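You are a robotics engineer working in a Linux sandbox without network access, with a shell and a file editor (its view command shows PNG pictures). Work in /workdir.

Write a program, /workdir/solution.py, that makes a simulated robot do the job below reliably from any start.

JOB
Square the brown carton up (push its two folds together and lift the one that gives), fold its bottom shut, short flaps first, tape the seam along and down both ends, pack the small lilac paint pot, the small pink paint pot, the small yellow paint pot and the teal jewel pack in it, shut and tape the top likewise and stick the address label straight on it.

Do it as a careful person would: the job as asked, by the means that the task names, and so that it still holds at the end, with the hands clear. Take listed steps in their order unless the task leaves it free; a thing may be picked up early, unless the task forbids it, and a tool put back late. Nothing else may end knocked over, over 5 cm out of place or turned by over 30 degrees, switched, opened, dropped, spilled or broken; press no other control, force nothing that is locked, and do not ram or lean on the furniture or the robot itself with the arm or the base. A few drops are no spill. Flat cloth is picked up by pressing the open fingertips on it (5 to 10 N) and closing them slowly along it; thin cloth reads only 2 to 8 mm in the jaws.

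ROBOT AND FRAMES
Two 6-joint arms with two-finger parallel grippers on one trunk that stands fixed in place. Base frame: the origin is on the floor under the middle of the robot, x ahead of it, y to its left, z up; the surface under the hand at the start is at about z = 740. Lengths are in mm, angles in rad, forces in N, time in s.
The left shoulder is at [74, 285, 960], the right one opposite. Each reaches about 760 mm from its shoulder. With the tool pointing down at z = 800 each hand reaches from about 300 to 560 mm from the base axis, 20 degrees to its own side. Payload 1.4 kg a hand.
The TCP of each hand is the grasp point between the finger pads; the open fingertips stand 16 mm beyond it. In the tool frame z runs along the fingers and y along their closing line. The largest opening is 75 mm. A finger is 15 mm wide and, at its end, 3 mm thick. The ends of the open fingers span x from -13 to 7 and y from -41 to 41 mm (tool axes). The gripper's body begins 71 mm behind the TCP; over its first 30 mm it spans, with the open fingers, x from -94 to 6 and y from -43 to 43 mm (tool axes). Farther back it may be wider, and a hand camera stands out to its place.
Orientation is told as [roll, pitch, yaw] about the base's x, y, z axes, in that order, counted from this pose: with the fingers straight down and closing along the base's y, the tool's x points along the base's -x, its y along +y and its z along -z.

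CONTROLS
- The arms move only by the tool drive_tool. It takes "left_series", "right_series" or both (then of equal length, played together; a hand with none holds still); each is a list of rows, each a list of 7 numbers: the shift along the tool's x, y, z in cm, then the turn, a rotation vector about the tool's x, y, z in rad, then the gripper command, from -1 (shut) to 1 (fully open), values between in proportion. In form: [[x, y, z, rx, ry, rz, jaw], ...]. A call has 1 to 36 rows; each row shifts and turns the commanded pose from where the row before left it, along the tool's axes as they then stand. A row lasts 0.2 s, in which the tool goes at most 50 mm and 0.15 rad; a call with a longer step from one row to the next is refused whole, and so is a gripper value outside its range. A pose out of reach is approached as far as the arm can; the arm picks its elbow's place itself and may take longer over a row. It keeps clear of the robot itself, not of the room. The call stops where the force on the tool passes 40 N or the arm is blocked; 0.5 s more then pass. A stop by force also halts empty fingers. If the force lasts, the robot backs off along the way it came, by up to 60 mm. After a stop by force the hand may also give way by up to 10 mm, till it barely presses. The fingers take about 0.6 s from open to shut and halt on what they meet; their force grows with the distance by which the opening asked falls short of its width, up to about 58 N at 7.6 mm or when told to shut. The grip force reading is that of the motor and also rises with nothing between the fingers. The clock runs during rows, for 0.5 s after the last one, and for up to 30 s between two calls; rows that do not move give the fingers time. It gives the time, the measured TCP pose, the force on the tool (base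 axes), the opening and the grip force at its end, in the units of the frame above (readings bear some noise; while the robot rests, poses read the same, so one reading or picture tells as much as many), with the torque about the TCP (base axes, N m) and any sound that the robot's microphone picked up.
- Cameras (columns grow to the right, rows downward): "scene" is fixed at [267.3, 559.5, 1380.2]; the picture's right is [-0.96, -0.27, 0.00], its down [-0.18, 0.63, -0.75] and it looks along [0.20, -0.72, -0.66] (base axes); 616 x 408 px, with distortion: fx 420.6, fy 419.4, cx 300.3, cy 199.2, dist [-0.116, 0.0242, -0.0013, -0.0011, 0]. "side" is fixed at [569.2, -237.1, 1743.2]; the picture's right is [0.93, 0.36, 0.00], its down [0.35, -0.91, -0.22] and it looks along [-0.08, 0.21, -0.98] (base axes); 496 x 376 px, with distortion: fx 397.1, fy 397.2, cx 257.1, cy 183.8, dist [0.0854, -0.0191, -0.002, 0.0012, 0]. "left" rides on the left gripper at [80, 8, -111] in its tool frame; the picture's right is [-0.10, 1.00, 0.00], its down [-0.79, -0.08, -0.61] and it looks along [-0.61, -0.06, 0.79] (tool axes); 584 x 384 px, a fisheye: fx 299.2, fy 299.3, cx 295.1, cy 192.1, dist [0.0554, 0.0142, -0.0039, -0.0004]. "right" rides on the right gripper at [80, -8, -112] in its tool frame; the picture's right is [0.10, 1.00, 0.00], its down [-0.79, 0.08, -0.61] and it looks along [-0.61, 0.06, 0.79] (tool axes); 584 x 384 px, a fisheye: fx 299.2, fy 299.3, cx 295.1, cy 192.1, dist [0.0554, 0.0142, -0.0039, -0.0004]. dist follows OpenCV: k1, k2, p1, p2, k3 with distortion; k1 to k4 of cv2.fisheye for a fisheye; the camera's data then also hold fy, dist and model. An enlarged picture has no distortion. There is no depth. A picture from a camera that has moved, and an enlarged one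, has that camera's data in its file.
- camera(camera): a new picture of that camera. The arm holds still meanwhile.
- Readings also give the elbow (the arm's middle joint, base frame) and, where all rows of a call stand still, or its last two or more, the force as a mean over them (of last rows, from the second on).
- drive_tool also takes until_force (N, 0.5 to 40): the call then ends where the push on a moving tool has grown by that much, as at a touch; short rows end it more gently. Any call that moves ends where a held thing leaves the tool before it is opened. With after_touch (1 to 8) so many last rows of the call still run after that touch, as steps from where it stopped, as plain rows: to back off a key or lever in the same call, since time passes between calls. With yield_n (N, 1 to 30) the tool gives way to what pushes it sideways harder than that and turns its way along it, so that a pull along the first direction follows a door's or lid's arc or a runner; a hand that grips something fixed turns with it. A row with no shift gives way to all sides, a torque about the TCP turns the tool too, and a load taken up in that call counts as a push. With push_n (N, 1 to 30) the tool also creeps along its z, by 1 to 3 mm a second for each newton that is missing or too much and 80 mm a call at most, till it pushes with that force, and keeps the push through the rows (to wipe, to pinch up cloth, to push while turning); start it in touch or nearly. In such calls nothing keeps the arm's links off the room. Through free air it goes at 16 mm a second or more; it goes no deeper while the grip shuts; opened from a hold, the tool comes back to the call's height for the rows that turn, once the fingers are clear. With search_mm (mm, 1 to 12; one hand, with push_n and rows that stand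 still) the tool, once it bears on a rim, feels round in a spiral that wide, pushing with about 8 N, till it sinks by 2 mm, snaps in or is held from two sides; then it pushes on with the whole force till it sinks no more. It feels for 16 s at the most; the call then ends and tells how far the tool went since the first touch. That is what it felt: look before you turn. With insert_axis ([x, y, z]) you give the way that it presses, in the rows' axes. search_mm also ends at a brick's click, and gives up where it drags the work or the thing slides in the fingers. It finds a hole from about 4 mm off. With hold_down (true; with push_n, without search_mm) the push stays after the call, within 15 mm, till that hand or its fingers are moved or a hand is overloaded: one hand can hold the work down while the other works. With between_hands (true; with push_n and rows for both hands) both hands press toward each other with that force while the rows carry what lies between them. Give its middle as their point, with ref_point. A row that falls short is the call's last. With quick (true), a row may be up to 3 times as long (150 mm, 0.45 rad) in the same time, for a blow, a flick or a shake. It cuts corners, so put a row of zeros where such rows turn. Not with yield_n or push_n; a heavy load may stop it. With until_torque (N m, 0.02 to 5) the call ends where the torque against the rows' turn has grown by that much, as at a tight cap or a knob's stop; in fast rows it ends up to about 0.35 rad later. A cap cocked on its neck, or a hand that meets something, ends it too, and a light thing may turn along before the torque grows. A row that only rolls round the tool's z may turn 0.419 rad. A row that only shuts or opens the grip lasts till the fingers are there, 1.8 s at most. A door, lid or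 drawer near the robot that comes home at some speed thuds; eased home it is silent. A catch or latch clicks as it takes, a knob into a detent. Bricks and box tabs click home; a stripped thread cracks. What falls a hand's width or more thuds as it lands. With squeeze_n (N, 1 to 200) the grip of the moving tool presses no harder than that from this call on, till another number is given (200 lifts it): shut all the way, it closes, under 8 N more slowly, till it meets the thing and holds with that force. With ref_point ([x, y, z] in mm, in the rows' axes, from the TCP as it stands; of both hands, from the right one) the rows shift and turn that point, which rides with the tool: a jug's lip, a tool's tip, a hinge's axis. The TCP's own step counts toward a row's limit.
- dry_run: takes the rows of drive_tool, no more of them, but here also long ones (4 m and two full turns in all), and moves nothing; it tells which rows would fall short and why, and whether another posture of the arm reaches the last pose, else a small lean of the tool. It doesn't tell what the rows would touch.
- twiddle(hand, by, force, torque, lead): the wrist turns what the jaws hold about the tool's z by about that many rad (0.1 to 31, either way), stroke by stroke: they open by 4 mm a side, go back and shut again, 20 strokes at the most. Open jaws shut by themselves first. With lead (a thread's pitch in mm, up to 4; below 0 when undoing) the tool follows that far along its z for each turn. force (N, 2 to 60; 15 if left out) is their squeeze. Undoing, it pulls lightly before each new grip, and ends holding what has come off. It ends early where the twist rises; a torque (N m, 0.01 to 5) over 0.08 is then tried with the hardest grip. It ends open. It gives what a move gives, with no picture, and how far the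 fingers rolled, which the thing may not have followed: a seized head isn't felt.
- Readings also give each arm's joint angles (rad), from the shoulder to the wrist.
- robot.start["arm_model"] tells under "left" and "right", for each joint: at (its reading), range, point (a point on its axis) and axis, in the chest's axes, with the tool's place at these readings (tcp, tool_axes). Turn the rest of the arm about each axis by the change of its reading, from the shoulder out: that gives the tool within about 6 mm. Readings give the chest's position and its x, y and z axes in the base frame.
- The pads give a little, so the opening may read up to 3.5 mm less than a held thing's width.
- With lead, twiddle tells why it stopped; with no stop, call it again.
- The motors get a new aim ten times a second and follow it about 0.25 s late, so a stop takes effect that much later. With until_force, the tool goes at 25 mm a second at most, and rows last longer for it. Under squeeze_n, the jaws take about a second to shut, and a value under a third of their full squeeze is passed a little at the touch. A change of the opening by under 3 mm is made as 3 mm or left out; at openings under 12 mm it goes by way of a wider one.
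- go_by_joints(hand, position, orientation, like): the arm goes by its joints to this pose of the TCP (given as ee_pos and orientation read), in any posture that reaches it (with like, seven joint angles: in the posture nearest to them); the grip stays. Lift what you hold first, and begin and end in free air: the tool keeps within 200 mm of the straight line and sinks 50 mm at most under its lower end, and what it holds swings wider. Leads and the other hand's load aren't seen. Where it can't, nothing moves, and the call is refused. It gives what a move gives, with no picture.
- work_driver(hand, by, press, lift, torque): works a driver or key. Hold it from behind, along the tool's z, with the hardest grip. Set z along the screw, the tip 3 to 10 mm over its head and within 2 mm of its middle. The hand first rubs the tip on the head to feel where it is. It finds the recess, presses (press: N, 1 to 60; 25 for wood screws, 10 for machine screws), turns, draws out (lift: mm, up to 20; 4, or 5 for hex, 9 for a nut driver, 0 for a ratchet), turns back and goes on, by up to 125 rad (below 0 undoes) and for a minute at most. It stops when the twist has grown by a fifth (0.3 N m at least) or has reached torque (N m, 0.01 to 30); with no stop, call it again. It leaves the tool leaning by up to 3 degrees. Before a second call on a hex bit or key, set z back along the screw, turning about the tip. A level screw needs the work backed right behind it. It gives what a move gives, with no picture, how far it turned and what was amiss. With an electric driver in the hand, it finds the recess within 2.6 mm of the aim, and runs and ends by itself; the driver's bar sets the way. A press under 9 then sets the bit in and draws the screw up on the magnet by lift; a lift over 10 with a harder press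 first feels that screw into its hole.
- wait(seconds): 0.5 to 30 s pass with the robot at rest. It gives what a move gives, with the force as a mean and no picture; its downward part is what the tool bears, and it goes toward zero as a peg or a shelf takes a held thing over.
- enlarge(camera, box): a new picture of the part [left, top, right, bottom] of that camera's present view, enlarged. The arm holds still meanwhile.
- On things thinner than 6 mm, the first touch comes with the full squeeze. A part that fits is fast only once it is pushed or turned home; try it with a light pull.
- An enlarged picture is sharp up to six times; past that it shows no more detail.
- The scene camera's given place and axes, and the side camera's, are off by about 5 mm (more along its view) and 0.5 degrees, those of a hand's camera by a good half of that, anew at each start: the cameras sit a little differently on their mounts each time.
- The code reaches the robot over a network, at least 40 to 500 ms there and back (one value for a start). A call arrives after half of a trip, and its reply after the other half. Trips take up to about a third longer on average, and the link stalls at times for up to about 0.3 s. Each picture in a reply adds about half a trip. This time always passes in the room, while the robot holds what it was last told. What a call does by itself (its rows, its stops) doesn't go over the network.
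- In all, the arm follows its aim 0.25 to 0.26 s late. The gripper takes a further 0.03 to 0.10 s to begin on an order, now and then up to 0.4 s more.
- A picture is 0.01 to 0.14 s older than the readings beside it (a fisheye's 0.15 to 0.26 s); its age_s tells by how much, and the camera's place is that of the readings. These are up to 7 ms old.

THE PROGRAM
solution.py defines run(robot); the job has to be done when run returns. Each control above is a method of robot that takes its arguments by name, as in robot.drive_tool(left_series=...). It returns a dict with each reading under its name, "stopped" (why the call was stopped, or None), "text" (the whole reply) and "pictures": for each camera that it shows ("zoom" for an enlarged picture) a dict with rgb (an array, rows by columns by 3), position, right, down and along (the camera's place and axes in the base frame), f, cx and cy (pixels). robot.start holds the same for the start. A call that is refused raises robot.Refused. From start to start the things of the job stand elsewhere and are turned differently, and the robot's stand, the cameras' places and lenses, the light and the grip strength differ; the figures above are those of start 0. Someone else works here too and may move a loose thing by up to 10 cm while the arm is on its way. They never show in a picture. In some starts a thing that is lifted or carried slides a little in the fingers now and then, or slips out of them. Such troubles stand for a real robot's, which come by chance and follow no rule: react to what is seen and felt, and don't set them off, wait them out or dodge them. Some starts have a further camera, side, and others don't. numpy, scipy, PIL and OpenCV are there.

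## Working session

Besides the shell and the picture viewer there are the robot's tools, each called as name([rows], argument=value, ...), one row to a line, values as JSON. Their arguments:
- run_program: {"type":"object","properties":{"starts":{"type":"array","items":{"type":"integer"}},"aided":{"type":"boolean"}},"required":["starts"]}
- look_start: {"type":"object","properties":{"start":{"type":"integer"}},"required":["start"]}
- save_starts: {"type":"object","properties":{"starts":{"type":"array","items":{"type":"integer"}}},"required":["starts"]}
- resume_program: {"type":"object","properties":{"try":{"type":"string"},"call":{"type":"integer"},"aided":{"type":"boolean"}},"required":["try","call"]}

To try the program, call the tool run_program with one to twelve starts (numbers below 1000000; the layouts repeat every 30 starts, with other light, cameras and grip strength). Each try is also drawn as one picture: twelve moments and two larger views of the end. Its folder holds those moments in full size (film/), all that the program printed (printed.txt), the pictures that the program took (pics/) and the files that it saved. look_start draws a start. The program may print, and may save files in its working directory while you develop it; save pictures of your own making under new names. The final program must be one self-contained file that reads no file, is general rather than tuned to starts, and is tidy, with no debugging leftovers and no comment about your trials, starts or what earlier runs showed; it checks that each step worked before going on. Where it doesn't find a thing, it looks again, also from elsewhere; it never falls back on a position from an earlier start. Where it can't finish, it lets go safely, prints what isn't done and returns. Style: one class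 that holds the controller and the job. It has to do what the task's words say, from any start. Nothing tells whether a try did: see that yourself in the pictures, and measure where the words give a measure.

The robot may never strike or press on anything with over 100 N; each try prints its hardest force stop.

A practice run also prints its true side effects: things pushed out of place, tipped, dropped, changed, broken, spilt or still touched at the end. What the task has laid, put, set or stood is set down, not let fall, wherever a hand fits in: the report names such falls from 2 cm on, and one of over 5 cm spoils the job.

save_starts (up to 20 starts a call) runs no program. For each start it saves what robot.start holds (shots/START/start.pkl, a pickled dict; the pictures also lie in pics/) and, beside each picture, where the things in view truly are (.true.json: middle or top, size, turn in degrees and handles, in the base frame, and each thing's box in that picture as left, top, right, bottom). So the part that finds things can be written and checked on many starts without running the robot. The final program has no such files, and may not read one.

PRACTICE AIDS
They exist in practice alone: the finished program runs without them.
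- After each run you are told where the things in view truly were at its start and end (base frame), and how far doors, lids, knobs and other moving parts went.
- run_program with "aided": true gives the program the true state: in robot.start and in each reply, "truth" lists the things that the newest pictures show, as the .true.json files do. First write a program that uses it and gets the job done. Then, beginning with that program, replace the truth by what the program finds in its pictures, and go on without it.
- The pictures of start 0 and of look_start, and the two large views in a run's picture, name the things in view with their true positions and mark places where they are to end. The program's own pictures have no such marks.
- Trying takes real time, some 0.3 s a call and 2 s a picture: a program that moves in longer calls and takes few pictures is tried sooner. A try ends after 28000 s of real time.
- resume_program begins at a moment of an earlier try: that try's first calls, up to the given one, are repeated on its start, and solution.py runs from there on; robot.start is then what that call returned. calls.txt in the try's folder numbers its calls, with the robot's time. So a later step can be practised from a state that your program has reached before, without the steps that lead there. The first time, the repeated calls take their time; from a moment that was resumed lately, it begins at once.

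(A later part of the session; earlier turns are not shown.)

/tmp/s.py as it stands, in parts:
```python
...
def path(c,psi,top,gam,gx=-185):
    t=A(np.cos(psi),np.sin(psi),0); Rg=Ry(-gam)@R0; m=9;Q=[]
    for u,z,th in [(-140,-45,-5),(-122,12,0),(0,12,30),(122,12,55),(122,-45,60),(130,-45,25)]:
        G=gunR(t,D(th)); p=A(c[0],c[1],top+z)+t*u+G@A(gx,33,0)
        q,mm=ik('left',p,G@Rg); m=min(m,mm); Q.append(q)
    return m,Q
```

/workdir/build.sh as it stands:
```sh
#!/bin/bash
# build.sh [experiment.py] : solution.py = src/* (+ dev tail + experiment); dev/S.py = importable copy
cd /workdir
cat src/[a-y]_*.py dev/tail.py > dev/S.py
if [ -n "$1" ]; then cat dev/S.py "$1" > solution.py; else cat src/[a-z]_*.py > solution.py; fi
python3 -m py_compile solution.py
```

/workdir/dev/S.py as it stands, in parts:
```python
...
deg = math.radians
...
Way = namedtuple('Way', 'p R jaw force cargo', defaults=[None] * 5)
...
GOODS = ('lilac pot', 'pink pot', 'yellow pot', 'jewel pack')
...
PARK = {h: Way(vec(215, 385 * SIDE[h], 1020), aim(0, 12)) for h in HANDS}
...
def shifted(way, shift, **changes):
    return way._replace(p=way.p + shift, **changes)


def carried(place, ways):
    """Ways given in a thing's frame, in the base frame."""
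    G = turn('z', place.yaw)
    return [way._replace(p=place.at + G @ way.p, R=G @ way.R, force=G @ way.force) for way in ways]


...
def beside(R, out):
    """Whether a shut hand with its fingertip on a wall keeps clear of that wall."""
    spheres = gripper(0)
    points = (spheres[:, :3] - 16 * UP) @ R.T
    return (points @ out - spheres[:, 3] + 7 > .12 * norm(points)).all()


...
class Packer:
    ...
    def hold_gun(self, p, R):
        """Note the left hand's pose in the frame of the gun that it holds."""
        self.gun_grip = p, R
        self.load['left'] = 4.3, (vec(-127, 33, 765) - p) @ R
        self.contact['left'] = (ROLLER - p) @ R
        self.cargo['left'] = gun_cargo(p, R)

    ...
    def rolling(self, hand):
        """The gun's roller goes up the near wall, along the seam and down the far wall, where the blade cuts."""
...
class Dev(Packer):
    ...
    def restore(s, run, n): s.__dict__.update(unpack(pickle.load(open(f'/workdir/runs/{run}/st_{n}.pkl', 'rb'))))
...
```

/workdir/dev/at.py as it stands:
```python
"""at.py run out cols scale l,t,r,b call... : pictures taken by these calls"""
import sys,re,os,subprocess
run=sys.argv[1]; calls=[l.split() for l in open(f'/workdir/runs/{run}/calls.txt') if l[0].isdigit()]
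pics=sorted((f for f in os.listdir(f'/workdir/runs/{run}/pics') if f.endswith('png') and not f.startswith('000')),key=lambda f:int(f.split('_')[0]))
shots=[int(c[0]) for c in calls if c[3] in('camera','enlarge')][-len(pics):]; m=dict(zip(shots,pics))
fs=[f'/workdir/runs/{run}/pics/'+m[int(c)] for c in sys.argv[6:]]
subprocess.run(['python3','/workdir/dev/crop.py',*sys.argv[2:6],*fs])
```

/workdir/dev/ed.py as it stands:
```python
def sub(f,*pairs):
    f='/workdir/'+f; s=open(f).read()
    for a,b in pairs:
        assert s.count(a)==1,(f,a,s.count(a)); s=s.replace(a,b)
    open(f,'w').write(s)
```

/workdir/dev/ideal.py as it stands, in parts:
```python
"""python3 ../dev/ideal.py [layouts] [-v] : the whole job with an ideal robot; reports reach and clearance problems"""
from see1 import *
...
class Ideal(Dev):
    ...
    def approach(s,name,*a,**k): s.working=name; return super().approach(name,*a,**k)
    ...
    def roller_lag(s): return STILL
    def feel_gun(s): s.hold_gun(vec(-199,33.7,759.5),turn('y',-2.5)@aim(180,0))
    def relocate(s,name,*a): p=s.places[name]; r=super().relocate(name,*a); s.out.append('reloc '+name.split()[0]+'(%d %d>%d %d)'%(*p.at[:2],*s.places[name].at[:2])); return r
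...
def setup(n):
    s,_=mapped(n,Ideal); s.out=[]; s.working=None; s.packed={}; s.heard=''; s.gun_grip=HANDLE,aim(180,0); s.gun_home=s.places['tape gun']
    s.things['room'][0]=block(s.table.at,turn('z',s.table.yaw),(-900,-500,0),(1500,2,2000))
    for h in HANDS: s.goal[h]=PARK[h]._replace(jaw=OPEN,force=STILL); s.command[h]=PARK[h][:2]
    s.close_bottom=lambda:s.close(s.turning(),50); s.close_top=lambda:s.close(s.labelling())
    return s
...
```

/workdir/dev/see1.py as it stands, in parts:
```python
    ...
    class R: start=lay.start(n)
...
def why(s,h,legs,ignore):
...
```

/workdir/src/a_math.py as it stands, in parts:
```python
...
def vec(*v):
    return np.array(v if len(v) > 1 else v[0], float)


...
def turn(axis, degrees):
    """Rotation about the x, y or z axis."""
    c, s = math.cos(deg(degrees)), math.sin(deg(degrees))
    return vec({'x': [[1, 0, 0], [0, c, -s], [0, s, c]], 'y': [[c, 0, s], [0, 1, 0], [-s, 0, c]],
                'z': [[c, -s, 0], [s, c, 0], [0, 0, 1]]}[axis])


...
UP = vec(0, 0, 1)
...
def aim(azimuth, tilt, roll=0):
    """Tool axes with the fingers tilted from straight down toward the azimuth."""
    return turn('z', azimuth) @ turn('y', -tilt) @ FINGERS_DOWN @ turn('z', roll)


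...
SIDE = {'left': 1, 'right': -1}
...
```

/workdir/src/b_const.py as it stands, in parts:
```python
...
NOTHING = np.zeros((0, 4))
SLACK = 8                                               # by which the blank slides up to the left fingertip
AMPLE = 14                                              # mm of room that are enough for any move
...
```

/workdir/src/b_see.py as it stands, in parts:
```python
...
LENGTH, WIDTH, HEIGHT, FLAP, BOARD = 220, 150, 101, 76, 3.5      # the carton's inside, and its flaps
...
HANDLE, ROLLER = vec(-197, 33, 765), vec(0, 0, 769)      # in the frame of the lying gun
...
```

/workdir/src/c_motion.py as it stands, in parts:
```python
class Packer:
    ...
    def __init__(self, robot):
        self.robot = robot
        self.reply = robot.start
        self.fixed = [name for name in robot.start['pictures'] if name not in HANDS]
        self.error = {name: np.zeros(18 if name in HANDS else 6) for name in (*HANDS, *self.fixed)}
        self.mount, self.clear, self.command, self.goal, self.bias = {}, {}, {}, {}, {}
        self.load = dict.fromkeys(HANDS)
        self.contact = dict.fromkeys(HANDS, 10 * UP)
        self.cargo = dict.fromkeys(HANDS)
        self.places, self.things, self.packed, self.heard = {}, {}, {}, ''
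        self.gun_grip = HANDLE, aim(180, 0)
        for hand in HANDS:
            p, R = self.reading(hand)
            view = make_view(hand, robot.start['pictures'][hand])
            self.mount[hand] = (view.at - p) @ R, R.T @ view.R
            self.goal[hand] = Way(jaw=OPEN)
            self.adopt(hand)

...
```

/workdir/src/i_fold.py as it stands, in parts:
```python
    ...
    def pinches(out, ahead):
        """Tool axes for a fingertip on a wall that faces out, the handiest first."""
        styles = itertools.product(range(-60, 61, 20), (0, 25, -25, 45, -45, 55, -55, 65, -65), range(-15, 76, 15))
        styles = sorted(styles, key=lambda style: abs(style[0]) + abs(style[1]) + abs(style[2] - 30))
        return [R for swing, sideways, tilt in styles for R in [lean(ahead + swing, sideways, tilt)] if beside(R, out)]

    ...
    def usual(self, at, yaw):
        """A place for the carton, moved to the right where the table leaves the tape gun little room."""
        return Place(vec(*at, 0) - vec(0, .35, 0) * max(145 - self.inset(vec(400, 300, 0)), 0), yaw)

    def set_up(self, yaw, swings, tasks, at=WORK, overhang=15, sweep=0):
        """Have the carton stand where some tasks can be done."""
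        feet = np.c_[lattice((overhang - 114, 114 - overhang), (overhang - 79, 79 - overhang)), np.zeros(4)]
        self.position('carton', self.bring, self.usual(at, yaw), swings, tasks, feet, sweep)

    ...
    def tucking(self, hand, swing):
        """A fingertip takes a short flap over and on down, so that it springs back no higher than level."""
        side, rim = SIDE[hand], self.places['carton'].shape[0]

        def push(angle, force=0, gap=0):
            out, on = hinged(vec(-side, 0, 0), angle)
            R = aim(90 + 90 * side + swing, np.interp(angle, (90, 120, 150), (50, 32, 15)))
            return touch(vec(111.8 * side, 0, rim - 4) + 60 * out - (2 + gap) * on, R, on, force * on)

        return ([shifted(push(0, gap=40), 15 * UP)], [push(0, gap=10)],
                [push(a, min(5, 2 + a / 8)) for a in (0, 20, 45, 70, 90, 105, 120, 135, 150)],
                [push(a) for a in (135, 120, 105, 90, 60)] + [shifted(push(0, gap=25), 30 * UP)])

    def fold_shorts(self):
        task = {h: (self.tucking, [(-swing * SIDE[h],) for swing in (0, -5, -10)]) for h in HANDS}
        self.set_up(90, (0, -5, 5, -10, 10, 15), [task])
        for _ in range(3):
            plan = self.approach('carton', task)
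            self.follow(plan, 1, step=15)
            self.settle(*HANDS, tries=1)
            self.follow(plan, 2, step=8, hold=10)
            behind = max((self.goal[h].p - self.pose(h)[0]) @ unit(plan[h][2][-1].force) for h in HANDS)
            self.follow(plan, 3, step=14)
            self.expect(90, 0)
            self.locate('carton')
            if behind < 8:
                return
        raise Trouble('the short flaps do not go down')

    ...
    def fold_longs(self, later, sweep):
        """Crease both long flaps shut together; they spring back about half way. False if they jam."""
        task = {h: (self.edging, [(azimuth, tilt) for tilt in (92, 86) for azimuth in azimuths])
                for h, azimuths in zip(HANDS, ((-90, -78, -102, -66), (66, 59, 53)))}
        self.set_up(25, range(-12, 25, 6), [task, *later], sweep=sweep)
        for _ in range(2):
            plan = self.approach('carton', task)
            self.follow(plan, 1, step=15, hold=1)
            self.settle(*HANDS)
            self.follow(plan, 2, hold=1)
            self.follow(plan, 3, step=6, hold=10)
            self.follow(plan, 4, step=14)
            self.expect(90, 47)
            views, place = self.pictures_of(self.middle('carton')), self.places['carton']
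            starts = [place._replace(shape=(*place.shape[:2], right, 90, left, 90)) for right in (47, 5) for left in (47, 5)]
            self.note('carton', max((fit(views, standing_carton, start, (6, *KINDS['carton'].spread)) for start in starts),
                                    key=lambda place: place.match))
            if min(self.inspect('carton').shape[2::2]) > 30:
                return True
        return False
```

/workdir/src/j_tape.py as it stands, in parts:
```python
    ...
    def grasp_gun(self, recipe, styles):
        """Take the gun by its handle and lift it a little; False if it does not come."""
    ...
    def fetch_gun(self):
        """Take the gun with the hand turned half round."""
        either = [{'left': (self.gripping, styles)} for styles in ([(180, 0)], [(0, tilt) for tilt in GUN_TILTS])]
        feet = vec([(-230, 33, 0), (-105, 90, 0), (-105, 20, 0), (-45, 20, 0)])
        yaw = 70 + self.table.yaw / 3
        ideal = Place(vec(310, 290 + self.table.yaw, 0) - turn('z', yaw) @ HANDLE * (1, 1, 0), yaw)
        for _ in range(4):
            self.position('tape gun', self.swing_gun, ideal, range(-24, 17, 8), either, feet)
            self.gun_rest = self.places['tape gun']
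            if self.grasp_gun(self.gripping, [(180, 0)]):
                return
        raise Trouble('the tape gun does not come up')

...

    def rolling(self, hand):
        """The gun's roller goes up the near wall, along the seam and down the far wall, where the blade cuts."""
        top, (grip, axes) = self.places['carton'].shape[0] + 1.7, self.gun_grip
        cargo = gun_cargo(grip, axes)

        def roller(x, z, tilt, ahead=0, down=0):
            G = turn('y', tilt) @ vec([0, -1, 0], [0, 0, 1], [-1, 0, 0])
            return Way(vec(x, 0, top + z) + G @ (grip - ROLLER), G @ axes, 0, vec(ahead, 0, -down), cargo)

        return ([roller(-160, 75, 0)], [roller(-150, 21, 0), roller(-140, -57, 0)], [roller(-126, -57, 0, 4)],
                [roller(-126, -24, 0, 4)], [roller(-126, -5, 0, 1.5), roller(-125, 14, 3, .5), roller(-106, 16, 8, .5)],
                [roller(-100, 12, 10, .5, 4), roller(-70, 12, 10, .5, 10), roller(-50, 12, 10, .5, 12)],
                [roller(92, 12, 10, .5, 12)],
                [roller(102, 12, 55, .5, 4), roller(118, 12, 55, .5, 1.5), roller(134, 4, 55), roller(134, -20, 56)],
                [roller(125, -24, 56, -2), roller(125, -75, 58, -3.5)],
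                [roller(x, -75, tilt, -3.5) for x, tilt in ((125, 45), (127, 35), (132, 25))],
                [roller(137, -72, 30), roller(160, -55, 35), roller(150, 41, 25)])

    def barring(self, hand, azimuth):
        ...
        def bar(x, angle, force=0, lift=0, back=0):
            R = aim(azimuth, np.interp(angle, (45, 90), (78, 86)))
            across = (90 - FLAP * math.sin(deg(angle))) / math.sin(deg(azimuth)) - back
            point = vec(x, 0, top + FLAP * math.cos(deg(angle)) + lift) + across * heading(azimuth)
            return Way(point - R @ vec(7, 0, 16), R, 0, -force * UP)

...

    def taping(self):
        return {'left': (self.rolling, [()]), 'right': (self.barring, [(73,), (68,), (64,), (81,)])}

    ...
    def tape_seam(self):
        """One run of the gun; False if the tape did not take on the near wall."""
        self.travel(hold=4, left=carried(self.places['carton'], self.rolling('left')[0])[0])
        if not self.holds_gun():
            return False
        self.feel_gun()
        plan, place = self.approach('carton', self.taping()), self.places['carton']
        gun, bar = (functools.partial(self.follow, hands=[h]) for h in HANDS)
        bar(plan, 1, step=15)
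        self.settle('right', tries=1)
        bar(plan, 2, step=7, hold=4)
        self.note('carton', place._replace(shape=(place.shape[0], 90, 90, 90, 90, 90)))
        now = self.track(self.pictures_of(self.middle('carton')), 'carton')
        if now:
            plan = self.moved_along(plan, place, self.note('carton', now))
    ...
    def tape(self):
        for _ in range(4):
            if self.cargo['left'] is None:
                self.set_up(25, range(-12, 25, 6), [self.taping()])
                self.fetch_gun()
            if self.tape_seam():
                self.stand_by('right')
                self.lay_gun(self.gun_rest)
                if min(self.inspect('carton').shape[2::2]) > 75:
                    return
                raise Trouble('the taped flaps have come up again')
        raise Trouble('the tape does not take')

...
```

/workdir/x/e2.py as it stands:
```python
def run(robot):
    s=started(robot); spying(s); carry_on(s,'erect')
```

```bash
cd /workdir && cat > /tmp/ed1.py <<'E'
import sys,re; sys.path.insert(0,'/workdir/dev')
from ed import sub
sub('src/i_fold.py',('''"""Tool axes for a fingertip on a wall that faces out, the handiest first."""''',
'''"""Tool axes for a fingertip on a wall that faces out, the handiest first. Its back edge would slip."""'''),
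("range(-60, 61, 20), (0, 25, -25, 45, -45, 55, -55, 65, -65), range(-15, 76, 15))","range(-90, 91, 10), (0, 25, -25, 40, -40, 50, -50, 65, -65), range(-15, 91, 15))"),
("if beside(R, out)]","if out @ R[:, 0] < -.08 and beside(R, out)]"),
("R = aim(90 + 90 * side + swing, np.interp(angle, (90, 120, 150), (50, 32, 15)))",
 "R = aim(90 + 90 * side + swing * np.interp(angle, (20, 70), (1, .3)),\n                    np.interp(angle, (0, 35, 90, 120, 150), (tilt, 55, 50, 32, 15)))"),
("def push(angle, force=0, gap=0):","def push(angle, force=0, gap=0, tilt=86):"),
("for a in (0, 20, 45, 70, 90, 105, 120, 135, 150)]","for a in (0, 18, 35, 55, 75, 90, 105, 120, 135, 150)]"),
("[shifted(push(0, gap=25), 30 * UP)])","[shifted(push(0, gap=25, tilt=50), 30 * UP)])"),
("[(-swing * SIDE[h],) for swing in (0, -5, -10)]","[(swing * SIDE[h],) for swing in (12, 18, 24)]"))
E
python3 /tmp/ed1.py && ./build.sh x/e2.py && cd v && export OMP_NUM_THREADS=1 OPENBLAS_NUM_THREADS=1 && cat > t1.py <<'E'
import sys; sys.path.insert(0,'../dev')
from ideal import *
s=setup(7); s.restore('072_start7',234); s.things={k:v for k,v in s.things.items() if k not in GOODS+('tape gun',)}
s.goal['right']=PARK['right']._replace(jaw=0)
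for grip,pit in(((-199,33.7,759.5),-2),((-196,33.7,760),-4)):
  s.hold_gun(vec(grip),turn('y',pit)@aim(180,0))
  for x,y,yaw in ((400,20,25),(400,-5,17),(400,70,25),(400,20,35),(360,20,25),(440,20,25)):
    pl=s.places['carton']._replace(at=vec(x,y,0),yaw=yaw)
    print(pit,x,y,yaw,why(s,'left',[carried(pl,l) for l in s.rolling('left')],('carton','table','right')).replace('reach','R'))
E
python3 t1.py; grep -n "^Q_MIN\|^Q_MAX\|def inverse" -A1 ../src/a_math.py
```

```text
-2 400 20 25 101:j2@0 41:ches@1 52:ches@0 56:ches@0 65:ches@0 80:j2@0 67:j4@0 39:j4@3 39:j4@1 43:j4@0 44:j4@1
-2 400 -5 17 101:j2@0 35:ches@1 48:ches@0 51:ches@0 61:ches@0 85:j2@0 59:j4@0 1:R@2 14:R@0 38:j4@0 37:R@2
-2 400 70 25 92:j2@0 40:j2@1 41:j2@0 53:j2@0 60:j2@0 72:j2@0 54:j4@0 30:j4@3 30:j4@1 33:j4@0 34:j4@1
-2 400 20 35 111:j2@0 52:ches@1 52:ches@0 67:ches@0 75:ches@0 83:j2@0 87:j4@0 49:j4@3 50:j4@1 55:j4@0 56:j4@1
-2 360 20 25 99:j2@0 1:ches@1 13:ches@0 23:ches@0 41:ches@0 74:ches@0 71:j4@0 39:j4@3 39:j4@1 43:j4@0 44:j4@1
-2 440 20 25 105:j2@0 54:ches@1 59:j2@0 69:j2@0 75:j2@0 89:j2@0 65:j4@0 1:R@2 14:R@0 43:j4@0 36:R@2
-4 400 20 25 104:j2@0 41:ches@1 52:ches@0 56:ches@0 65:ches@0 83:j2@0 67:j4@0 35:R@2 36:j4@1 41:j4@0 42:j4@1
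-4 400 -5 17 103:j2@0 35:ches@1 48:ches@0 51:ches@0 61:ches@0 87:j4@2 59:j4@0 -3:R@2 10:R@0 36:j4@0 31:R@2
-4 400 70 25 95:j2@0 41:ches@1 43:j2@0 55:j2@0 62:j2@0 75:j2@0 54:j4@0 27:j4@3 27:j4@1 31:j4@0 32:j4@1
-4 400 20 35 114:j2@0 52:ches@1 52:ches@0 67:ches@0 75:ches@0 85:j2@0 86:j4@0 47:j4@3 47:j4@1 53:j4@0 54:j4@1
-4 360 20 25 102:j2@0 1:ches@1 13:ches@0 23:ches@0 41:ches@0 74:ches@0 70:j4@0 36:j4@3 36:j4@1 41:j4@0 42:j4@1
-4 440 20 25 108:j2@0 54:ches@1 60:ches@0 71:j2@0 78:j2@0 91:j2@0 64:j4@0 -3:R@2 10:R@0 40:j4@0 30:R@2
85:Q_MIN = vec(-2.583, -1.536, 0.035, -1.536, 0.035, -2.059)
86:Q_MAX = vec(3.019, 2.059, 3.054, 1.536, 3.107, 2.059)
87-GAIN = vec(80, 80, 80, 10, 10, 10)                      # servo stiffness, N m / rad
--
112:def inverse(hand, p, R):
113-    """Inverse kinematics: the joints and their margin to the limits (negative if out of reach)."""
```

```bash
cd /workdir && dev/lg.sh 072_start4 "tape_seam" 200 | head -5; grep -n "^HANDLE" src/b_see.py; cat > /tmp/ed1.py <<'E'
import sys,re; sys.path.insert(0,'/workdir/dev')
from ed import sub
sub('src/j_tape.py',
("""    def rolling(self, hand):
        \"\"\"The gun's roller goes up the near wall, along the seam and down the far wall, where the blade cuts.\"\"\"
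""","""    def rolling(self, hand, drift=0):
        \"\"\"The gun's roller goes up the near wall, along the seam and down the far wall, where the blade cuts.

        The drift allows for the carton's moving to the right while its flaps are pressed down.
        \"\"\"
"""),
("Way(vec(x, 0, top + z) + G @ (grip - ROLLER)","Way(vec(x, -drift, top + z) + G @ (grip - ROLLER)"),
("[roller(102, 12, 55, .5, 4), roller(118, 12, 55, .5, 1.5), roller(134, 4, 55), roller(134, -20, 56)]","[roller(102, 12, 42, .5, 4), roller(118, 12, 44, .5, 1.5), roller(134, 4, 46), roller(134, -20, 52)]"),
("[roller(125, -24, 56, -2),","[roller(125, -24, 54, -2),"),
("across = (90 - FLAP * math.sin(deg(angle))) / math.sin(deg(azimuth)) - back","across = np.interp(angle, (45, 90), (37, 25)) / math.sin(deg(azimuth)) - back"),
("""    def taping(self):
        return {'left': (self.rolling, [()]),""","""    def taping(self, drift=22):
        return {'left': (self.rolling, [(drift,)]),"""),
("self.approach('carton', self.taping()), self.places['carton']","self.approach('carton', self.taping(0)), self.places['carton']"),
("self.gun_grip = HANDLE, aim(180, 0)","self.gun_grip = GUN_GRIP"),
("self.set_up(25, range(-12, 25, 6), [self.taping()])","self.set_up(28, range(-12, 19, 6), [self.taping()])"))
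sub('src/c_motion.py',("self.gun_grip = HANDLE, aim(180, 0)","self.gun_grip = GUN_GRIP"))
sub('src/b_const.py',("SLACK = 8 ","GUN_GRIP = HANDLE + (5, 0, 0), turn('y', -3) @ aim(180, 0)      # the left hand's usual pose on the gun\nSLACK = 8 "))
sub('src/i_fold.py',("self.set_up(25, range(-12, 25, 6), [task, *later], sweep=sweep)","self.set_up(28, range(-12, 19, 6), [task, *later], sweep=sweep)"))
sub('dev/ideal.py',("s.gun_grip=HANDLE,aim(180,0)","s.gun_grip=GUN_GRIP"))
E
python3 /tmp/ed1.py && ./build.sh x/e2.py && cd v && export OMP_NUM_THREADS=1 OPENBLAS_NUM_THREADS=1 && timeout 570 python3 ../dev/ideal.py 1 2 3 4 5 6 7 10 13 24 | sed 's/ cpu[0-9]*//g; s/  */ /g; s/erect.*horts\((.*h_gun\)/\1/; s/reloc [a-z]*([^)]*); //g' | cut -c1-500
```

```text
#339 t540 >> tape_seam
#344 grip [-197.3 32.1 760.7] turned [0 -7.4 -0 ] centre err [1.2 -2.2 2.1]
 if self.tape_seam():
 try: r = f(s, *a, **k)
 plan, place = self.approach('carton', self.taping()), self.places['carton']
255:HANDLE, ROLLER = vec(-197, 33, 765), vec(0, 0, 769)      # in the frame of the lying gunTraceback (most recent call last):
  File "/workdir/v/../dev/ideal.py", line 2, in <module>
    from see1 import *
  File "/workdir/dev/see1.py", line 1, in <module>
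    from S import *
  File "/workdir/dev/S.py", line 296, in <module>
    GUN_GRIP = HANDLE + (5, 0, 0), turn('y', -3) @ aim(180, 0)      # the left hand's usual pose on the gun
               ^^^^^^
NameError: name 'HANDLE' is not defined. Did you mean: 'HANDS'?
```

```bash
cd /workdir && cat > /tmp/ed1.py <<'E'
import sys,re; sys.path.insert(0,'/workdir/dev')
from ed import sub
sub('src/b_const.py',("GUN_GRIP = HANDLE + (5, 0, 0), turn('y', -3) @ aim(180, 0)      # the left hand's usual pose on the gun\n",""))
sub('src/b_see.py',("# in the frame of the lying gun\n","# in the frame of the lying gun\nGUN_GRIP = HANDLE - 5 * UP, turn('y', -6) @ aim(180, 0)  # the left hand's pose on it, once it has sagged\n"))
E
python3 /tmp/ed1.py && ./build.sh x/e2.py && cd v && export OMP_NUM_THREADS=1 OPENBLAS_NUM_THREADS=1 && cat > t1.py <<'E'
import sys; sys.path.insert(0,'../dev')
from ideal import *
s=setup(4); s.restore('072_start4',283); s.things.pop('tape gun')
s.goal['right']=PARK['right']._replace(jaw=0)
for grip,pit in(((-197.3,32.1,760.7),-7.4),):
  s.hold_gun(vec(grip),turn('y',pit)@aim(180,0))
  for x,y,yaw in ((405,69,24),(405,69,31),(425,45,31)):
    pl=s.places['carton']._replace(at=vec(x,y,0),yaw=yaw)
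    print(pit,x,y,yaw,why(s,'left',[carried(pl,l) for l in s.rolling('left')],('carton','table','right')).replace('reach','R'))
print(np.degrees(s.error['left'][6:12]))
E
python3 t1.py; sed -n '/^def inverse/,/^$/p' ../src/a_math.py; timeout 540 python3 ../dev/ideal.py 1 2 3 4 5 6 7 10 13 24 | sed 's/ cpu[0-9]*//g; s/  */ /g; s/erect.*horts\((.*h_gun\)/\1/; s/reloc [a-z]*([^)]*); //g' | cut -c1-500
```

```text
-7.4 405 69 24 101:j2@0 43:ches@1 44:ches@0 61:j2@0 69:j2@0 77:j4@2 51:j4@0 4:R@3 10:R@0 27:j4@0 27:R@2
-7.4 405 69 31 105:j2@0 43:ches@1 47:ches@0 65:j2@0 72:j2@0 83:j2@0 63:j4@0 30:j4@3 28:j4@1 34:j4@0 36:j4@1
-7.4 425 45 31 112:j2@0 51:ches@1 59:ches@0 73:j2@0 80:j2@0 92:j2@0 68:j4@0 21:R@3 27:R@0 39:j4@0 39:R@2
[ 0.2  0.7  0.8 -2.2  0.2  0. ]
def inverse(hand, p, R):
    """Inverse kinematics: the joints and their margin to the limits (negative if out of reach)."""
    s = -SIDE[hand]
    w = p + R @ vec(-44, 0, -166.3) - BASE[hand]
    yaw = math.atan2(w[1], w[0])
    M = turn('z', -math.degrees(yaw)) @ R @ LINK_TO_TOOL.T
    pitch = math.atan2(-M[2, 0], M[0, 0])
    pitch += 2 * math.pi * (pitch < -math.pi / 2)
    x, z = math.hypot(w[0], w[1]) - 20 - 74 * math.cos(pitch), w[2] + 74 * math.sin(pitch)
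    span, upper, fore = math.hypot(x, z), 264, math.hypot(245, 60)
    lean = math.atan2(x, z) - math.acos(min(1, (upper ** 2 + span ** 2 - fore ** 2) / (2 * upper * span)))
    droop = math.atan2(upper * math.cos(lean) - z, x - upper * math.sin(lean)) + math.atan2(60, 245)
    q = vec(s * yaw, lean, droop - lean + math.pi / 2, pitch - droop,
            math.pi / 2 - s * math.asin(max(-1, min(1, M[1, 0]))), s * math.atan2(-M[1, 2], M[1, 1]))
    return q, min((q - Q_MIN).min(), (Q_MAX - q).min(), (upper + fore - span) / 100)

== 1: sim 1090 30: (400 -22 90°)14; longs(400 78 34°)14; 0.9; h_gun(358 415 70°)14; label(400 3 25°)14; !stick_label[2] r:cmdarm-1
== 2: sim 1047 36: (400 -17 90°)14; longs(350 8 22°)14; 0.8; h_gun(358 365 70°)1; h_gun(358 365 70°)1 stay; pack(380 -77 50°)14; horts(400 -17 90°)14; longs(400 33 28°)13; 0.8; !tape_seam[3] r:arm-4; !stick_label[1] l:cmdarm-0; !stick_label[2] r:cmdarm-0
== 3: sim 1035 32: (400 3 90°)14; longs(400 3 22°)14; 0.8; h_gun(408 415 70°)14; pack(380 -57 50°)14; horts(400 -22 90°)14; longs(425 3 28°)8; 0.8
== 4: sim 1102 23: (425 45 90°)14; longs(400 70 28°)14; 0.8; h_gun(360 528 85°)14; pack(380 35 30°)14; !take[2] r:table-6; !grip r:table-6; horts(425 45 90°)14; 0.6; longs(400 70 34°)14; 0.9; !tape_seam r:carton-3
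== 5: sim 1100 31: (400 20 90°)14; longs(400 20 28°)14; 0.8; !fold_longs[4] l:cmdarm-1 r:cmdarm-1; h_gun(408 465 70°)14; pack(355 -40 50°)14; horts(400 20 90°)14; longs(400 20 28°)7; 0.8; longs(400 20 28°)7 stay; !fold_longs[4] l:cmdarm-0 r:cmdarm-0; tape(400 20 28°)7 stay; !start_tape l:chest-4
== 6: sim 1090 22: (425 45 90°)14; longs(400 70 28°)14; 0.8; h_gun(360 528 85°)14; !tape_seam l:carton-4; pack(380 35 30°)14; horts(425 45 90°)14; 0.6; longs(425 45 28°)13; 0.7
== 7: sim 1037 23: (400 4 90°)14; longs(400 4 22°)14; 0.8; h_gun(408 414 70°)14; pack(380 -56 50°)14; horts(400 -21 90°)14; !fold_shorts[3] l:cmdarm-1 r:cmdarm-1; longs(425 29 28°)10; 0.8
== 10: sim 1013 28: (400 2 90°)14; longs(425 27 28°)12; 0.8; h_gun(433 414 70°)14; pack(405 -83 40°)14; horts(425 -23 85°)14; longs(425 27 28°)10; 0.7
== 13: sim 1035 26: (400 19 90°)14; longs(400 19 28°)14; 0.8; h_gun(408 464 70°)14; pack(355 -41 50°)14; horts(400 19 90°)14; longs(425 19 28°)7; 0.8; longs(425 19 28°)7 stay; tape(425 19 28°)7 stay
== 24: sim 1015 19: horts(400 20 90°)14; longs(400 20 28°)14; 0.8; h_gun(408 465 70°)14; pack(380 -40 40°)14; horts(400 20 90°)14; 0.3; longs(425 20 28°)11; 0.8
```

```bash
cd /workdir && cat > /tmp/ed1.py <<'E'
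import sys,re; sys.path.insert(0,'/workdir/dev')
from ed import sub
sub('src/b_see.py',("GUN_GRIP = HANDLE - 5 * UP, turn('y', -6) @ aim(180, 0)  # the left hand's pose on it, once it has sagged","GUN_GRIP = HANDLE - 5 * UP, aim(180, -1)                 # the left hand's pose on it, once it has sagged"))
sub('src/j_tape.py',("for styles in ([(180, 0)], ","for styles in ([(180, 6)], "),("self.grasp_gun(self.gripping, [(180, 0)])","self.grasp_gun(self.gripping, [(180, 6)])"))
E
python3 /tmp/ed1.py && ./build.sh x/e2.py && cd v && export OMP_NUM_THREADS=1 OPENBLAS_NUM_THREADS=1 && sed -i "s/turn('y',-2.5)@aim(180,0)/aim(180,3)/" ../dev/ideal.py && timeout 540 python3 ../dev/ideal.py 2 4 5 7 | sed 's/ cpu[0-9]*//g; s/  */ /g; s/erect.*horts\((.*h_gun\)/\1/; s/reloc [a-z]*([^)]*); //g' | cut -c1-500
```

```text
== 2: sim 1051 40: (400 -17 90°)14; longs(350 8 22°)14; 0.8; h_gun(358 365 70°)10; pack(380 -77 50°)14; horts(400 -17 90°)14; longs(400 33 28°)13; 0.8; !tape_seam[3] r:arm-4; !stick_label[1] l:cmdarm-0; !stick_label[2] r:cmdarm-0
== 4: sim 1095 23: (425 45 90°)14; longs(425 45 28°)14; 0.8; h_gun(360 528 85°)14; pack(380 35 30°)14; !take[2] r:table-6; !grip r:table-6; horts(425 45 90°)14; 0.6; longs(425 45 28°)14; 0.7
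== 5: sim 1102 31: (400 20 90°)14; longs(400 20 28°)14; 0.8; !fold_longs[4] l:cmdarm-1 r:cmdarm-1; h_gun(408 465 70°)14; pack(355 -40 50°)14; horts(400 20 90°)14; longs(400 20 28°)7; 0.8; longs(400 20 28°)7 stay; !fold_longs[4] l:cmdarm-0 r:cmdarm-0; tape(400 20 28°)7 stay; !start_tape l:chest-4
== 7: sim 1038 22: (400 4 90°)14; longs(400 4 22°)14; 0.8; h_gun(408 414 70°)14; pack(380 -56 50°)14; horts(400 -21 90°)14; !fold_shorts[3] l:cmdarm-1 r:cmdarm-1; longs(425 4 22°)10; 0.8
```

run_program(starts=[24,5,7,4], aided=true)

```text
start 24: the program ran to its end; ended at 962 s after 651 calls; force stops 0; side effects: small lilac paint pot was let fall 3 cm into its place; picture: runs/077_start24/film.png
truly, at the start (base frame, mm): brown carton middle [411.0, 33.0, 742.0], turned -72.0 degrees; small lilac paint pot middle [312.0, -321.0, 759.0], turned 157.0 degrees; brown carton inside top [368.0, 19.0, 818.0], turned -72.0 degrees; small pink paint pot middle [469.0, -315.0, 759.0], turned -79.0 degrees; small yellow paint pot middle [297.0, -185.0, 759.0], turned -104.0 degrees; teal jewel pack middle [377.0, -411.0, 753.0], turned 26.0 degrees; address label middle [601.0, -312.0, 815.0], turned -96.0 degrees; brown carton left bottom flap middle [319.0, 39.0, 748.0], turned to 0.0 degrees (shut 90.0, open 0.0); brown carton front bottom flap middle [326.0, 5.0, 742.0], turned to 0.0 degrees (shut 90.0, open 0.0); brown carton left wall middle [400.0, 66.0, 748.0], turned to 2.0 degrees (shut 90.0, open 0.0); brown carton back bottom flap middle [374.0, -138.0, 751.0], turned to 0.0 degrees (shut 90.0, open 0.0); brown carton right bottom flap middle [388.0, -170.0, 744.0], turned to -0.0 degrees (shut 90.0, open 0.0); brown carton back wall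 middle [458.0, -110.0, 751.0], turned to 178.0 degrees (shut 90.0, open 0.0); brown carton left top flap middle [480.0, 93.0, 748.0], turned to 0.0 degrees (shut 90.0, open 0.0); brown carton front top flap middle [495.0, 61.0, 742.0], turned to 0.0 degrees (shut 90.0, open 0.0); label feeder middle [627.0, -314.0, 777.0], turned -96.0 degrees
truly, at the end (base frame, mm): brown carton middle [338.0, 10.0, 792.0], turned 92.0 degrees; small lilac paint pot middle [364.0, -40.0, 766.0], turned -99.0 degrees; brown carton inside top [415.0, 12.0, 748.0], turned 92.0 degrees; small pink paint pot middle [460.0, 4.0, 763.0], turned 46.0 degrees; small yellow paint pot middle [375.0, 27.0, 762.0], turned -40.0 degrees; teal jewel pack middle [444.0, 76.0, 760.0], turned 99.0 degrees; address label middle [601.0, -312.0, 815.0], turned -96.0 degrees; brown carton left top flap middle [416.0, -59.0, 845.0], turned to 80.8 degrees (shut 90.0, open 0.0); brown carton right top flap middle [414.0, 88.0, 839.0], turned to 90.3 degrees (shut 90.0, open 0.0); brown carton right wall middle [411.0, 127.0, 792.0], turned to 87.9 degrees (shut 90.0, open 0.0); brown carton left wall middle [418.0, -97.0, 792.0], turned to 87.9 degrees (shut 90.0, open 0.0); brown carton front top flap middle [338.0, 10.0, 881.0], turned to -0.4 degrees (shut 90.0, open 0.0); brown carton back top flap middle [490.0, 20.0, 881.0], turned to 1.4 degrees (shut 90.0, open 0.0); brown carton left bottom flap middle [416.0, -59.0, 745.0], turned to 89.7 degrees (shut 90.0, open 0.0); brown carton back wall middle [491.0, 20.0, 792.0], turned to 92.1 degrees (shut 90.0, open 0.0); brown carton back bottom flap middle [453.0, 19.0, 742.0], turned to 90.0 degrees (shut 90.0, open 0.0)
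truly, parts that move: brown carton left bottom flap turns from 90 (shut) to 0 (open) degrees: 0 at the start, -0.2 to 165.3 on the way, 89.7 at the end; brown carton front bottom flap turns from 90 (shut) to 0 (open) degrees: 0 at the start, -0.1 to 90.4 on the way, 90 at the end; brown carton left wall turns from 90 (shut) to 0 (open) degrees: 2 at the start, 2 to 135 on the way, 87.9 at the end; brown carton back bottom flap turns from 90 (shut) to 0 (open) degrees: 0 at the start, 0 to 90.4 on the way, 90 at the end; brown carton right bottom flap turns from 90 (shut) to 0 (open) degrees: -0 at the start, -0 to 162.1 on the way, 89.7 at the end; brown carton back wall turns from 90 (shut) to 0 (open) degrees: 178 at the start, 45 to 178 on the way, 92.1 at the end; brown carton left top flap turns from 90 (shut) to 0 (open) degrees: 0 at the start, -1.5 to 134.2 on the way, 80.8 at the end; brown carton front top flap turns from 90 (shut) to 0 (open) degrees: 0 at the start, -5.2 to 2.5 on the way, -0.4 at the end
saved mapped 30
saved erect 128
saved shorts1 164
saved longs1 228
saved tape1 344
saved flip 370
saved pack 580
FAILED shorts2 Trouble('the short flaps do not go down')

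start 5: the program ran to its end; ended at 1027 s after 507 calls; force stops 1, the hardest at 43 N; side effects: none; picture: runs/077_start5/film.png
truly, at the start (base frame, mm): brown carton middle [497.0, 46.0, 742.0], turned -98.0 degrees; small lilac paint pot middle [520.0, -411.0, 759.0], turned -120.0 degrees; brown carton inside top [453.0, 53.0, 818.0], turned -98.0 degrees; small pink paint pot middle [468.0, -244.0, 759.0], turned -13.0 degrees; small yellow paint pot middle [339.0, -269.0, 759.0], turned -89.0 degrees; teal jewel pack middle [257.0, -114.0, 753.0], turned 6.0 degrees; address label middle [554.0, -297.0, 815.0], turned -83.0 degrees; brown carton front bottom flap middle [409.0, 59.0, 742.0], turned to 0.0 degrees (shut 90.0, open 0.0); brown carton left bottom flap middle [418.0, 93.0, 748.0], turned to 0.0 degrees (shut 90.0, open 0.0); brown carton back bottom flap middle [387.0, -89.0, 751.0], turned to 0.0 degrees (shut 90.0, open 0.0); brown carton left wall middle [502.0, 81.0, 748.0], turned to 2.0 degrees (shut 90.0, open 0.0); brown carton back wall middle [475.0, -102.0, 751.0], turned to 178.0 degrees (shut 90.0, open 0.0); label feeder middle [580.0, -294.0, 777.0], turned -83.0 degrees; brown carton back top flap middle [563.0, -115.0, 751.0], turned to 0.0 degrees (shut 90.0, open 0.0); brown carton left top flap middle [586.0, 69.0, 748.0], turned to 0.0 degrees (shut 90.0, open 0.0); brown carton front top flap middle [585.0, 34.0, 742.0], turned to 0.0 degrees (shut 90.0, open 0.0)
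truly, at the end (base frame, mm): brown carton middle [287.0, -6.0, 792.0], turned 54.0 degrees; small lilac paint pot middle [520.0, -411.0, 759.0], turned -120.0 degrees; brown carton inside top [349.0, -51.0, 748.0], turned 54.0 degrees; small pink paint pot middle [420.0, -424.0, 759.0], turned -39.0 degrees; small yellow paint pot middle [356.0, -342.0, 759.0], turned -103.0 degrees; teal jewel pack middle [257.0, -415.0, 753.0], turned 13.0 degrees; address label middle [554.0, -297.0, 815.0], turned -83.0 degrees; brown carton left top flap middle [285.0, -139.0, 877.0], turned to 1.3 degrees (shut 90.0, open 0.0); brown carton left wall middle [285.0, -140.0, 792.0], turned to 88.3 degrees (shut 90.0, open 0.0); red tape gun middle [309.0, 342.0, 769.0], turned 68.0 degrees; brown carton left bottom flap middle [306.0, -108.0, 747.0], turned to 91.5 degrees (shut 90.0, open 0.0); brown carton back top flap middle [413.0, -93.0, 881.0], turned to 1.0 degrees (shut 90.0, open 0.0); brown carton back wall middle [414.0, -93.0, 792.0], turned to 91.7 degrees (shut 90.0, open 0.0); brown carton back bottom flap middle [383.0, -70.0, 742.0], turned to 90.4 degrees (shut 90.0, open 0.0); brown carton front top flap middle [288.0, -6.0, 881.0], turned to 0.9 degrees (shut 90.0, open 0.0); brown carton front bottom flap middle [318.0, -28.0, 742.0], turned to 90.4 degrees (shut 90.0, open 0.0)
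truly, parts that move: brown carton front bottom flap turns from 90 (shut) to 0 (open) degrees: 0 at the start, 0 to 90.5 on the way, 90.4 at the end; brown carton left bottom flap turns from 90 (shut) to 0 (open) degrees: 0 at the start, 0 to 162.5 on the way, 91.5 at the end; brown carton back bottom flap turns from 90 (shut) to 0 (open) degrees: 0 at the start, -0.3 to 90.5 on the way, 90.4 at the end; brown carton left wall turns from 90 (shut) to 0 (open) degrees: 2 at the start, 2 to 135 on the way, 88.3 at the end; brown carton back wall turns from 90 (shut) to 0 (open) degrees: 178 at the start, 45 to 178 on the way, 91.7 at the end; brown carton back top flap turns from 90 (shut) to 0 (open) degrees: 0 at the start, -2 to 8.9 on the way, 1 at the end; brown carton left top flap turns from 90 (shut) to 0 (open) degrees: 0 at the start, 0 to 9.1 on the way, 1.3 at the end; brown carton front top flap turns from 90 (shut) to 0 (open) degrees: 0 at the start, -6.1 to 2 on the way, 0.9 at the end
saved mapped 30
saved erect 211
saved shorts1 247
saved longs1 309
saved tape1 424
saved flip 450
FAILED pack Trouble('the right arm is held up on its way')

start 7: the program ran to its end; ended at 1137 s after 698 calls; force stops 0; side effects: class gun is still touched; picture: runs/077_start7/film.png
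truly, at the start (base frame, mm): brown carton middle [493.0, 55.0, 742.0], turned -90.0 degrees; small lilac paint pot middle [399.0, -348.0, 759.0], turned 105.0 degrees; brown carton inside top [448.0, 55.0, 818.0], turned -90.0 degrees; small pink paint pot middle [651.0, -298.0, 759.0], turned -106.0 degrees; small yellow paint pot middle [521.0, -483.0, 759.0], turned -19.0 degrees; teal jewel pack middle [347.0, -464.0, 753.0], turned 157.0 degrees; address label middle [510.0, -283.0, 815.0], turned -84.0 degrees; brown carton front bottom flap middle [404.0, 55.0, 742.0], turned to 0.0 degrees (shut 90.0, open 0.0); brown carton back bottom flap middle [404.0, -95.0, 751.0], turned to 0.0 degrees (shut 90.0, open 0.0); brown carton left bottom flap middle [408.0, 90.0, 748.0], turned to 0.0 degrees (shut 90.0, open 0.0); brown carton left wall middle [493.0, 90.0, 748.0], turned to 2.0 degrees (shut 90.0, open 0.0); brown carton back wall middle [493.0, -95.0, 751.0], turned to 178.0 degrees (shut 90.0, open 0.0); label feeder middle [536.0, -280.0, 777.0], turned -84.0 degrees; brown carton left top flap middle [578.0, 90.0, 748.0], turned to 0.0 degrees (shut 90.0, open 0.0); brown carton front top flap middle [582.0, 55.0, 742.0], turned to 0.0 degrees (shut 90.0, open 0.0); brown carton back top flap middle [582.0, -95.0, 751.0], turned to 0.0 degrees (shut 90.0, open 0.0)
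truly, at the end (base frame, mm): brown carton middle [401.0, 51.0, 792.0], turned 27.0 degrees; small lilac paint pot middle [414.0, -8.0, 764.0], turned 132.0 degrees; small yellow paint pot middle [445.0, 28.0, 765.0], turned 56.0 degrees; address label middle [510.0, -283.0, 815.0], turned -84.0 degrees; red tape gun middle [247.0, -109.0, 1061.0], turned 104.0 degrees; brown carton front top flap middle [414.0, 25.0, 867.0], turned to 50.8 degrees (shut 90.0, open 0.0); brown carton back top flap middle [462.0, -58.0, 868.0], turned to 49.1 degrees (shut 90.0, open 0.0); brown carton right top flap middle [505.0, 15.0, 836.0], turned to 94.6 degrees (shut 90.0, open 0.0); brown carton left top flap middle [372.0, -48.0, 838.0], turned to 91.3 degrees (shut 90.0, open 0.0); brown carton right wall middle [538.0, 34.0, 792.0], turned to 87.8 degrees (shut 90.0, open 0.0); brown carton back wall middle [475.0, -84.0, 792.0], turned to 92.2 degrees (shut 90.0, open 0.0); brown carton front bottom flap middle [418.0, 17.0, 742.0], turned to 90.1 degrees (shut 90.0, open 0.0); label feeder middle [536.0, -280.0, 777.0], turned -84.0 degrees; carton leaflet middle [837.0, 39.0, 873.0], turned -88.0 degrees
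truly, parts that move: brown carton front bottom flap turns from 90 (shut) to 0 (open) degrees: 0 at the start, -0.2 to 90.4 on the way, 90.1 at the end; brown carton back bottom flap turns from 90 (shut) to 0 (open) degrees: 0 at the start, -0.1 to 90.4 on the way, 90.1 at the end; brown carton left bottom flap turns from 90 (shut) to 0 (open) degrees: 0 at the start, 0 to 163.9 on the way, 89.8 at the end; brown carton left wall turns from 90 (shut) to 0 (open) degrees: 2 at the start, 2 to 135 on the way, 87.8 at the end; brown carton back wall turns from 90 (shut) to 0 (open) degrees: 178 at the start, 45 to 178 on the way, 92.2 at the end; brown carton left top flap turns from 90 (shut) to 0 (open) degrees: 0 at the start, 0 to 161.3 on the way, 91.3 at the end; brown carton front top flap turns from 90 (shut) to 0 (open) degrees: 0 at the start, -4.6 to 90.4 on the way, 50.8 at the end; brown carton back top flap turns from 90 (shut) to 0 (open) degrees: 0 at the start, -0.2 to 88.6 on the way, 49.1 at the end
saved mapped 30
saved erect 121
saved shorts1 157
saved longs1 227
saved tape1 319
saved flip 345
saved pack 540
saved shorts2 576
saved longs2 673
FAILED tape2 Trouble('the right arm is held up on its way')

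start 4: the program ran to its end; ended at 215 s after 132 calls; force stops 0; side effects: none; picture: runs/077_start4/film.png
truly, at the start (base frame, mm): brown carton middle [438.0, 133.0, 742.0], turned -25.0 degrees; small lilac paint pot middle [756.0, -102.0, 759.0], turned -118.0 degrees; brown carton inside top [419.0, 93.0, 818.0], turned -25.0 degrees; small pink paint pot middle [520.0, -124.0, 759.0], turned -40.0 degrees; small yellow paint pot middle [607.0, -240.0, 759.0], turned 138.0 degrees; teal jewel pack middle [704.0, -155.0, 753.0], turned 127.0 degrees; address label middle [768.0, 24.0, 815.0], turned -61.0 degrees; brown carton left bottom flap middle [370.0, 71.0, 748.0], turned to 0.0 degrees (shut 90.0, open 0.0); brown carton front bottom flap middle [400.0, 53.0, 742.0], turned to 0.0 degrees (shut 90.0, open 0.0); brown carton left wall middle [406.0, 148.0, 748.0], turned to 2.0 degrees (shut 90.0, open 0.0); brown carton left top flap middle [442.0, 225.0, 748.0], turned to 0.0 degrees (shut 90.0, open 0.0); brown carton front top flap middle [476.0, 213.0, 742.0], turned to 0.0 degrees (shut 90.0, open 0.0); brown carton back bottom flap middle [535.0, -11.0, 751.0], turned to 0.0 degrees (shut 90.0, open 0.0); brown carton back wall middle [573.0, 69.0, 751.0], turned to 178.0 degrees (shut 90.0, open 0.0); brown carton right bottom flap middle [569.0, -23.0, 744.0], turned to -0.0 degrees (shut 90.0, open 0.0); brown carton back top flap middle [611.0, 150.0, 751.0], turned to 0.0 degrees (shut 90.0, open 0.0)
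truly, at the end (base frame, mm): brown carton middle [386.0, 154.0, 742.0], turned -60.0 degrees; small lilac paint pot middle [756.0, -102.0, 759.0], turned -118.0 degrees; brown carton inside top [348.0, 132.0, 818.0], turned -60.0 degrees; small pink paint pot middle [541.0, -198.0, 759.0], turned -19.0 degrees; small yellow paint pot middle [607.0, -240.0, 759.0], turned 138.0 degrees; teal jewel pack middle [704.0, -155.0, 753.0], turned 127.0 degrees; address label middle [768.0, 24.0, 815.0], turned -61.0 degrees; brown carton back bottom flap middle [378.0, -12.0, 801.0], turned to 0.2 degrees (shut 90.0, open 0.0); brown carton left bottom flap middle [292.0, 147.0, 773.0], turned to 0.2 degrees (shut 90.0, open 0.0); brown carton left wall middle [366.0, 189.0, 773.0], turned to 21.6 degrees (shut 90.0, open 0.0); brown carton right bottom flap middle [402.0, -45.0, 770.0], turned to 0.1 degrees (shut 90.0, open 0.0); brown carton back wall middle [455.0, 32.0, 801.0], turned to 158.4 degrees (shut 90.0, open 0.0); brown carton front bottom flap middle [309.0, 110.0, 742.0], turned to 0.1 degrees (shut 90.0, open 0.0); brown carton left top flap middle [440.0, 231.0, 773.0], turned to 0.2 degrees (shut 90.0, open 0.0); brown carton front top flap middle [464.0, 197.0, 742.0], turned to 0.2 degrees (shut 90.0, open 0.0); brown carton back top flap middle [532.0, 76.0, 801.0], turned to 0.3 degrees (shut 90.0, open 0.0)
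truly, parts that move: brown carton left bottom flap turns from 90 (shut) to 0 (open) degrees: 0 at the start, 0 to 0.2 on the way, 0.2 at the end; brown carton front bottom flap turns from 90 (shut) to 0 (open) degrees: 0 at the start, 0 to 0.2 on the way, 0.1 at the end; brown carton left wall turns from 90 (shut) to 0 (open) degrees: 2 at the start, 2 to 68.2 on the way, 21.6 at the end; brown carton left top flap turns from 90 (shut) to 0 (open) degrees: 0 at the start, 0 to 0.2 on the way, 0.2 at the end; brown carton front top flap turns from 90 (shut) to 0 (open) degrees: 0 at the start, 0 to 0.3 on the way, 0.2 at the end; brown carton back bottom flap turns from 90 (shut) to 0 (open) degrees: 0 at the start, 0 to 0.5 on the way, 0.2 at the end; brown carton back wall turns from 90 (shut) to 0 (open) degrees: 178 at the start, 111.8 to 178 on the way, 158.4 at the end; brown carton right bottom flap turns from 90 (shut) to 0 (open) degrees: -0 at the start, -0.1 to 0.1 on the way, 0.1 at the end
saved mapped 30
FAILED erect Trouble('the left hand cannot get at the blank')
```

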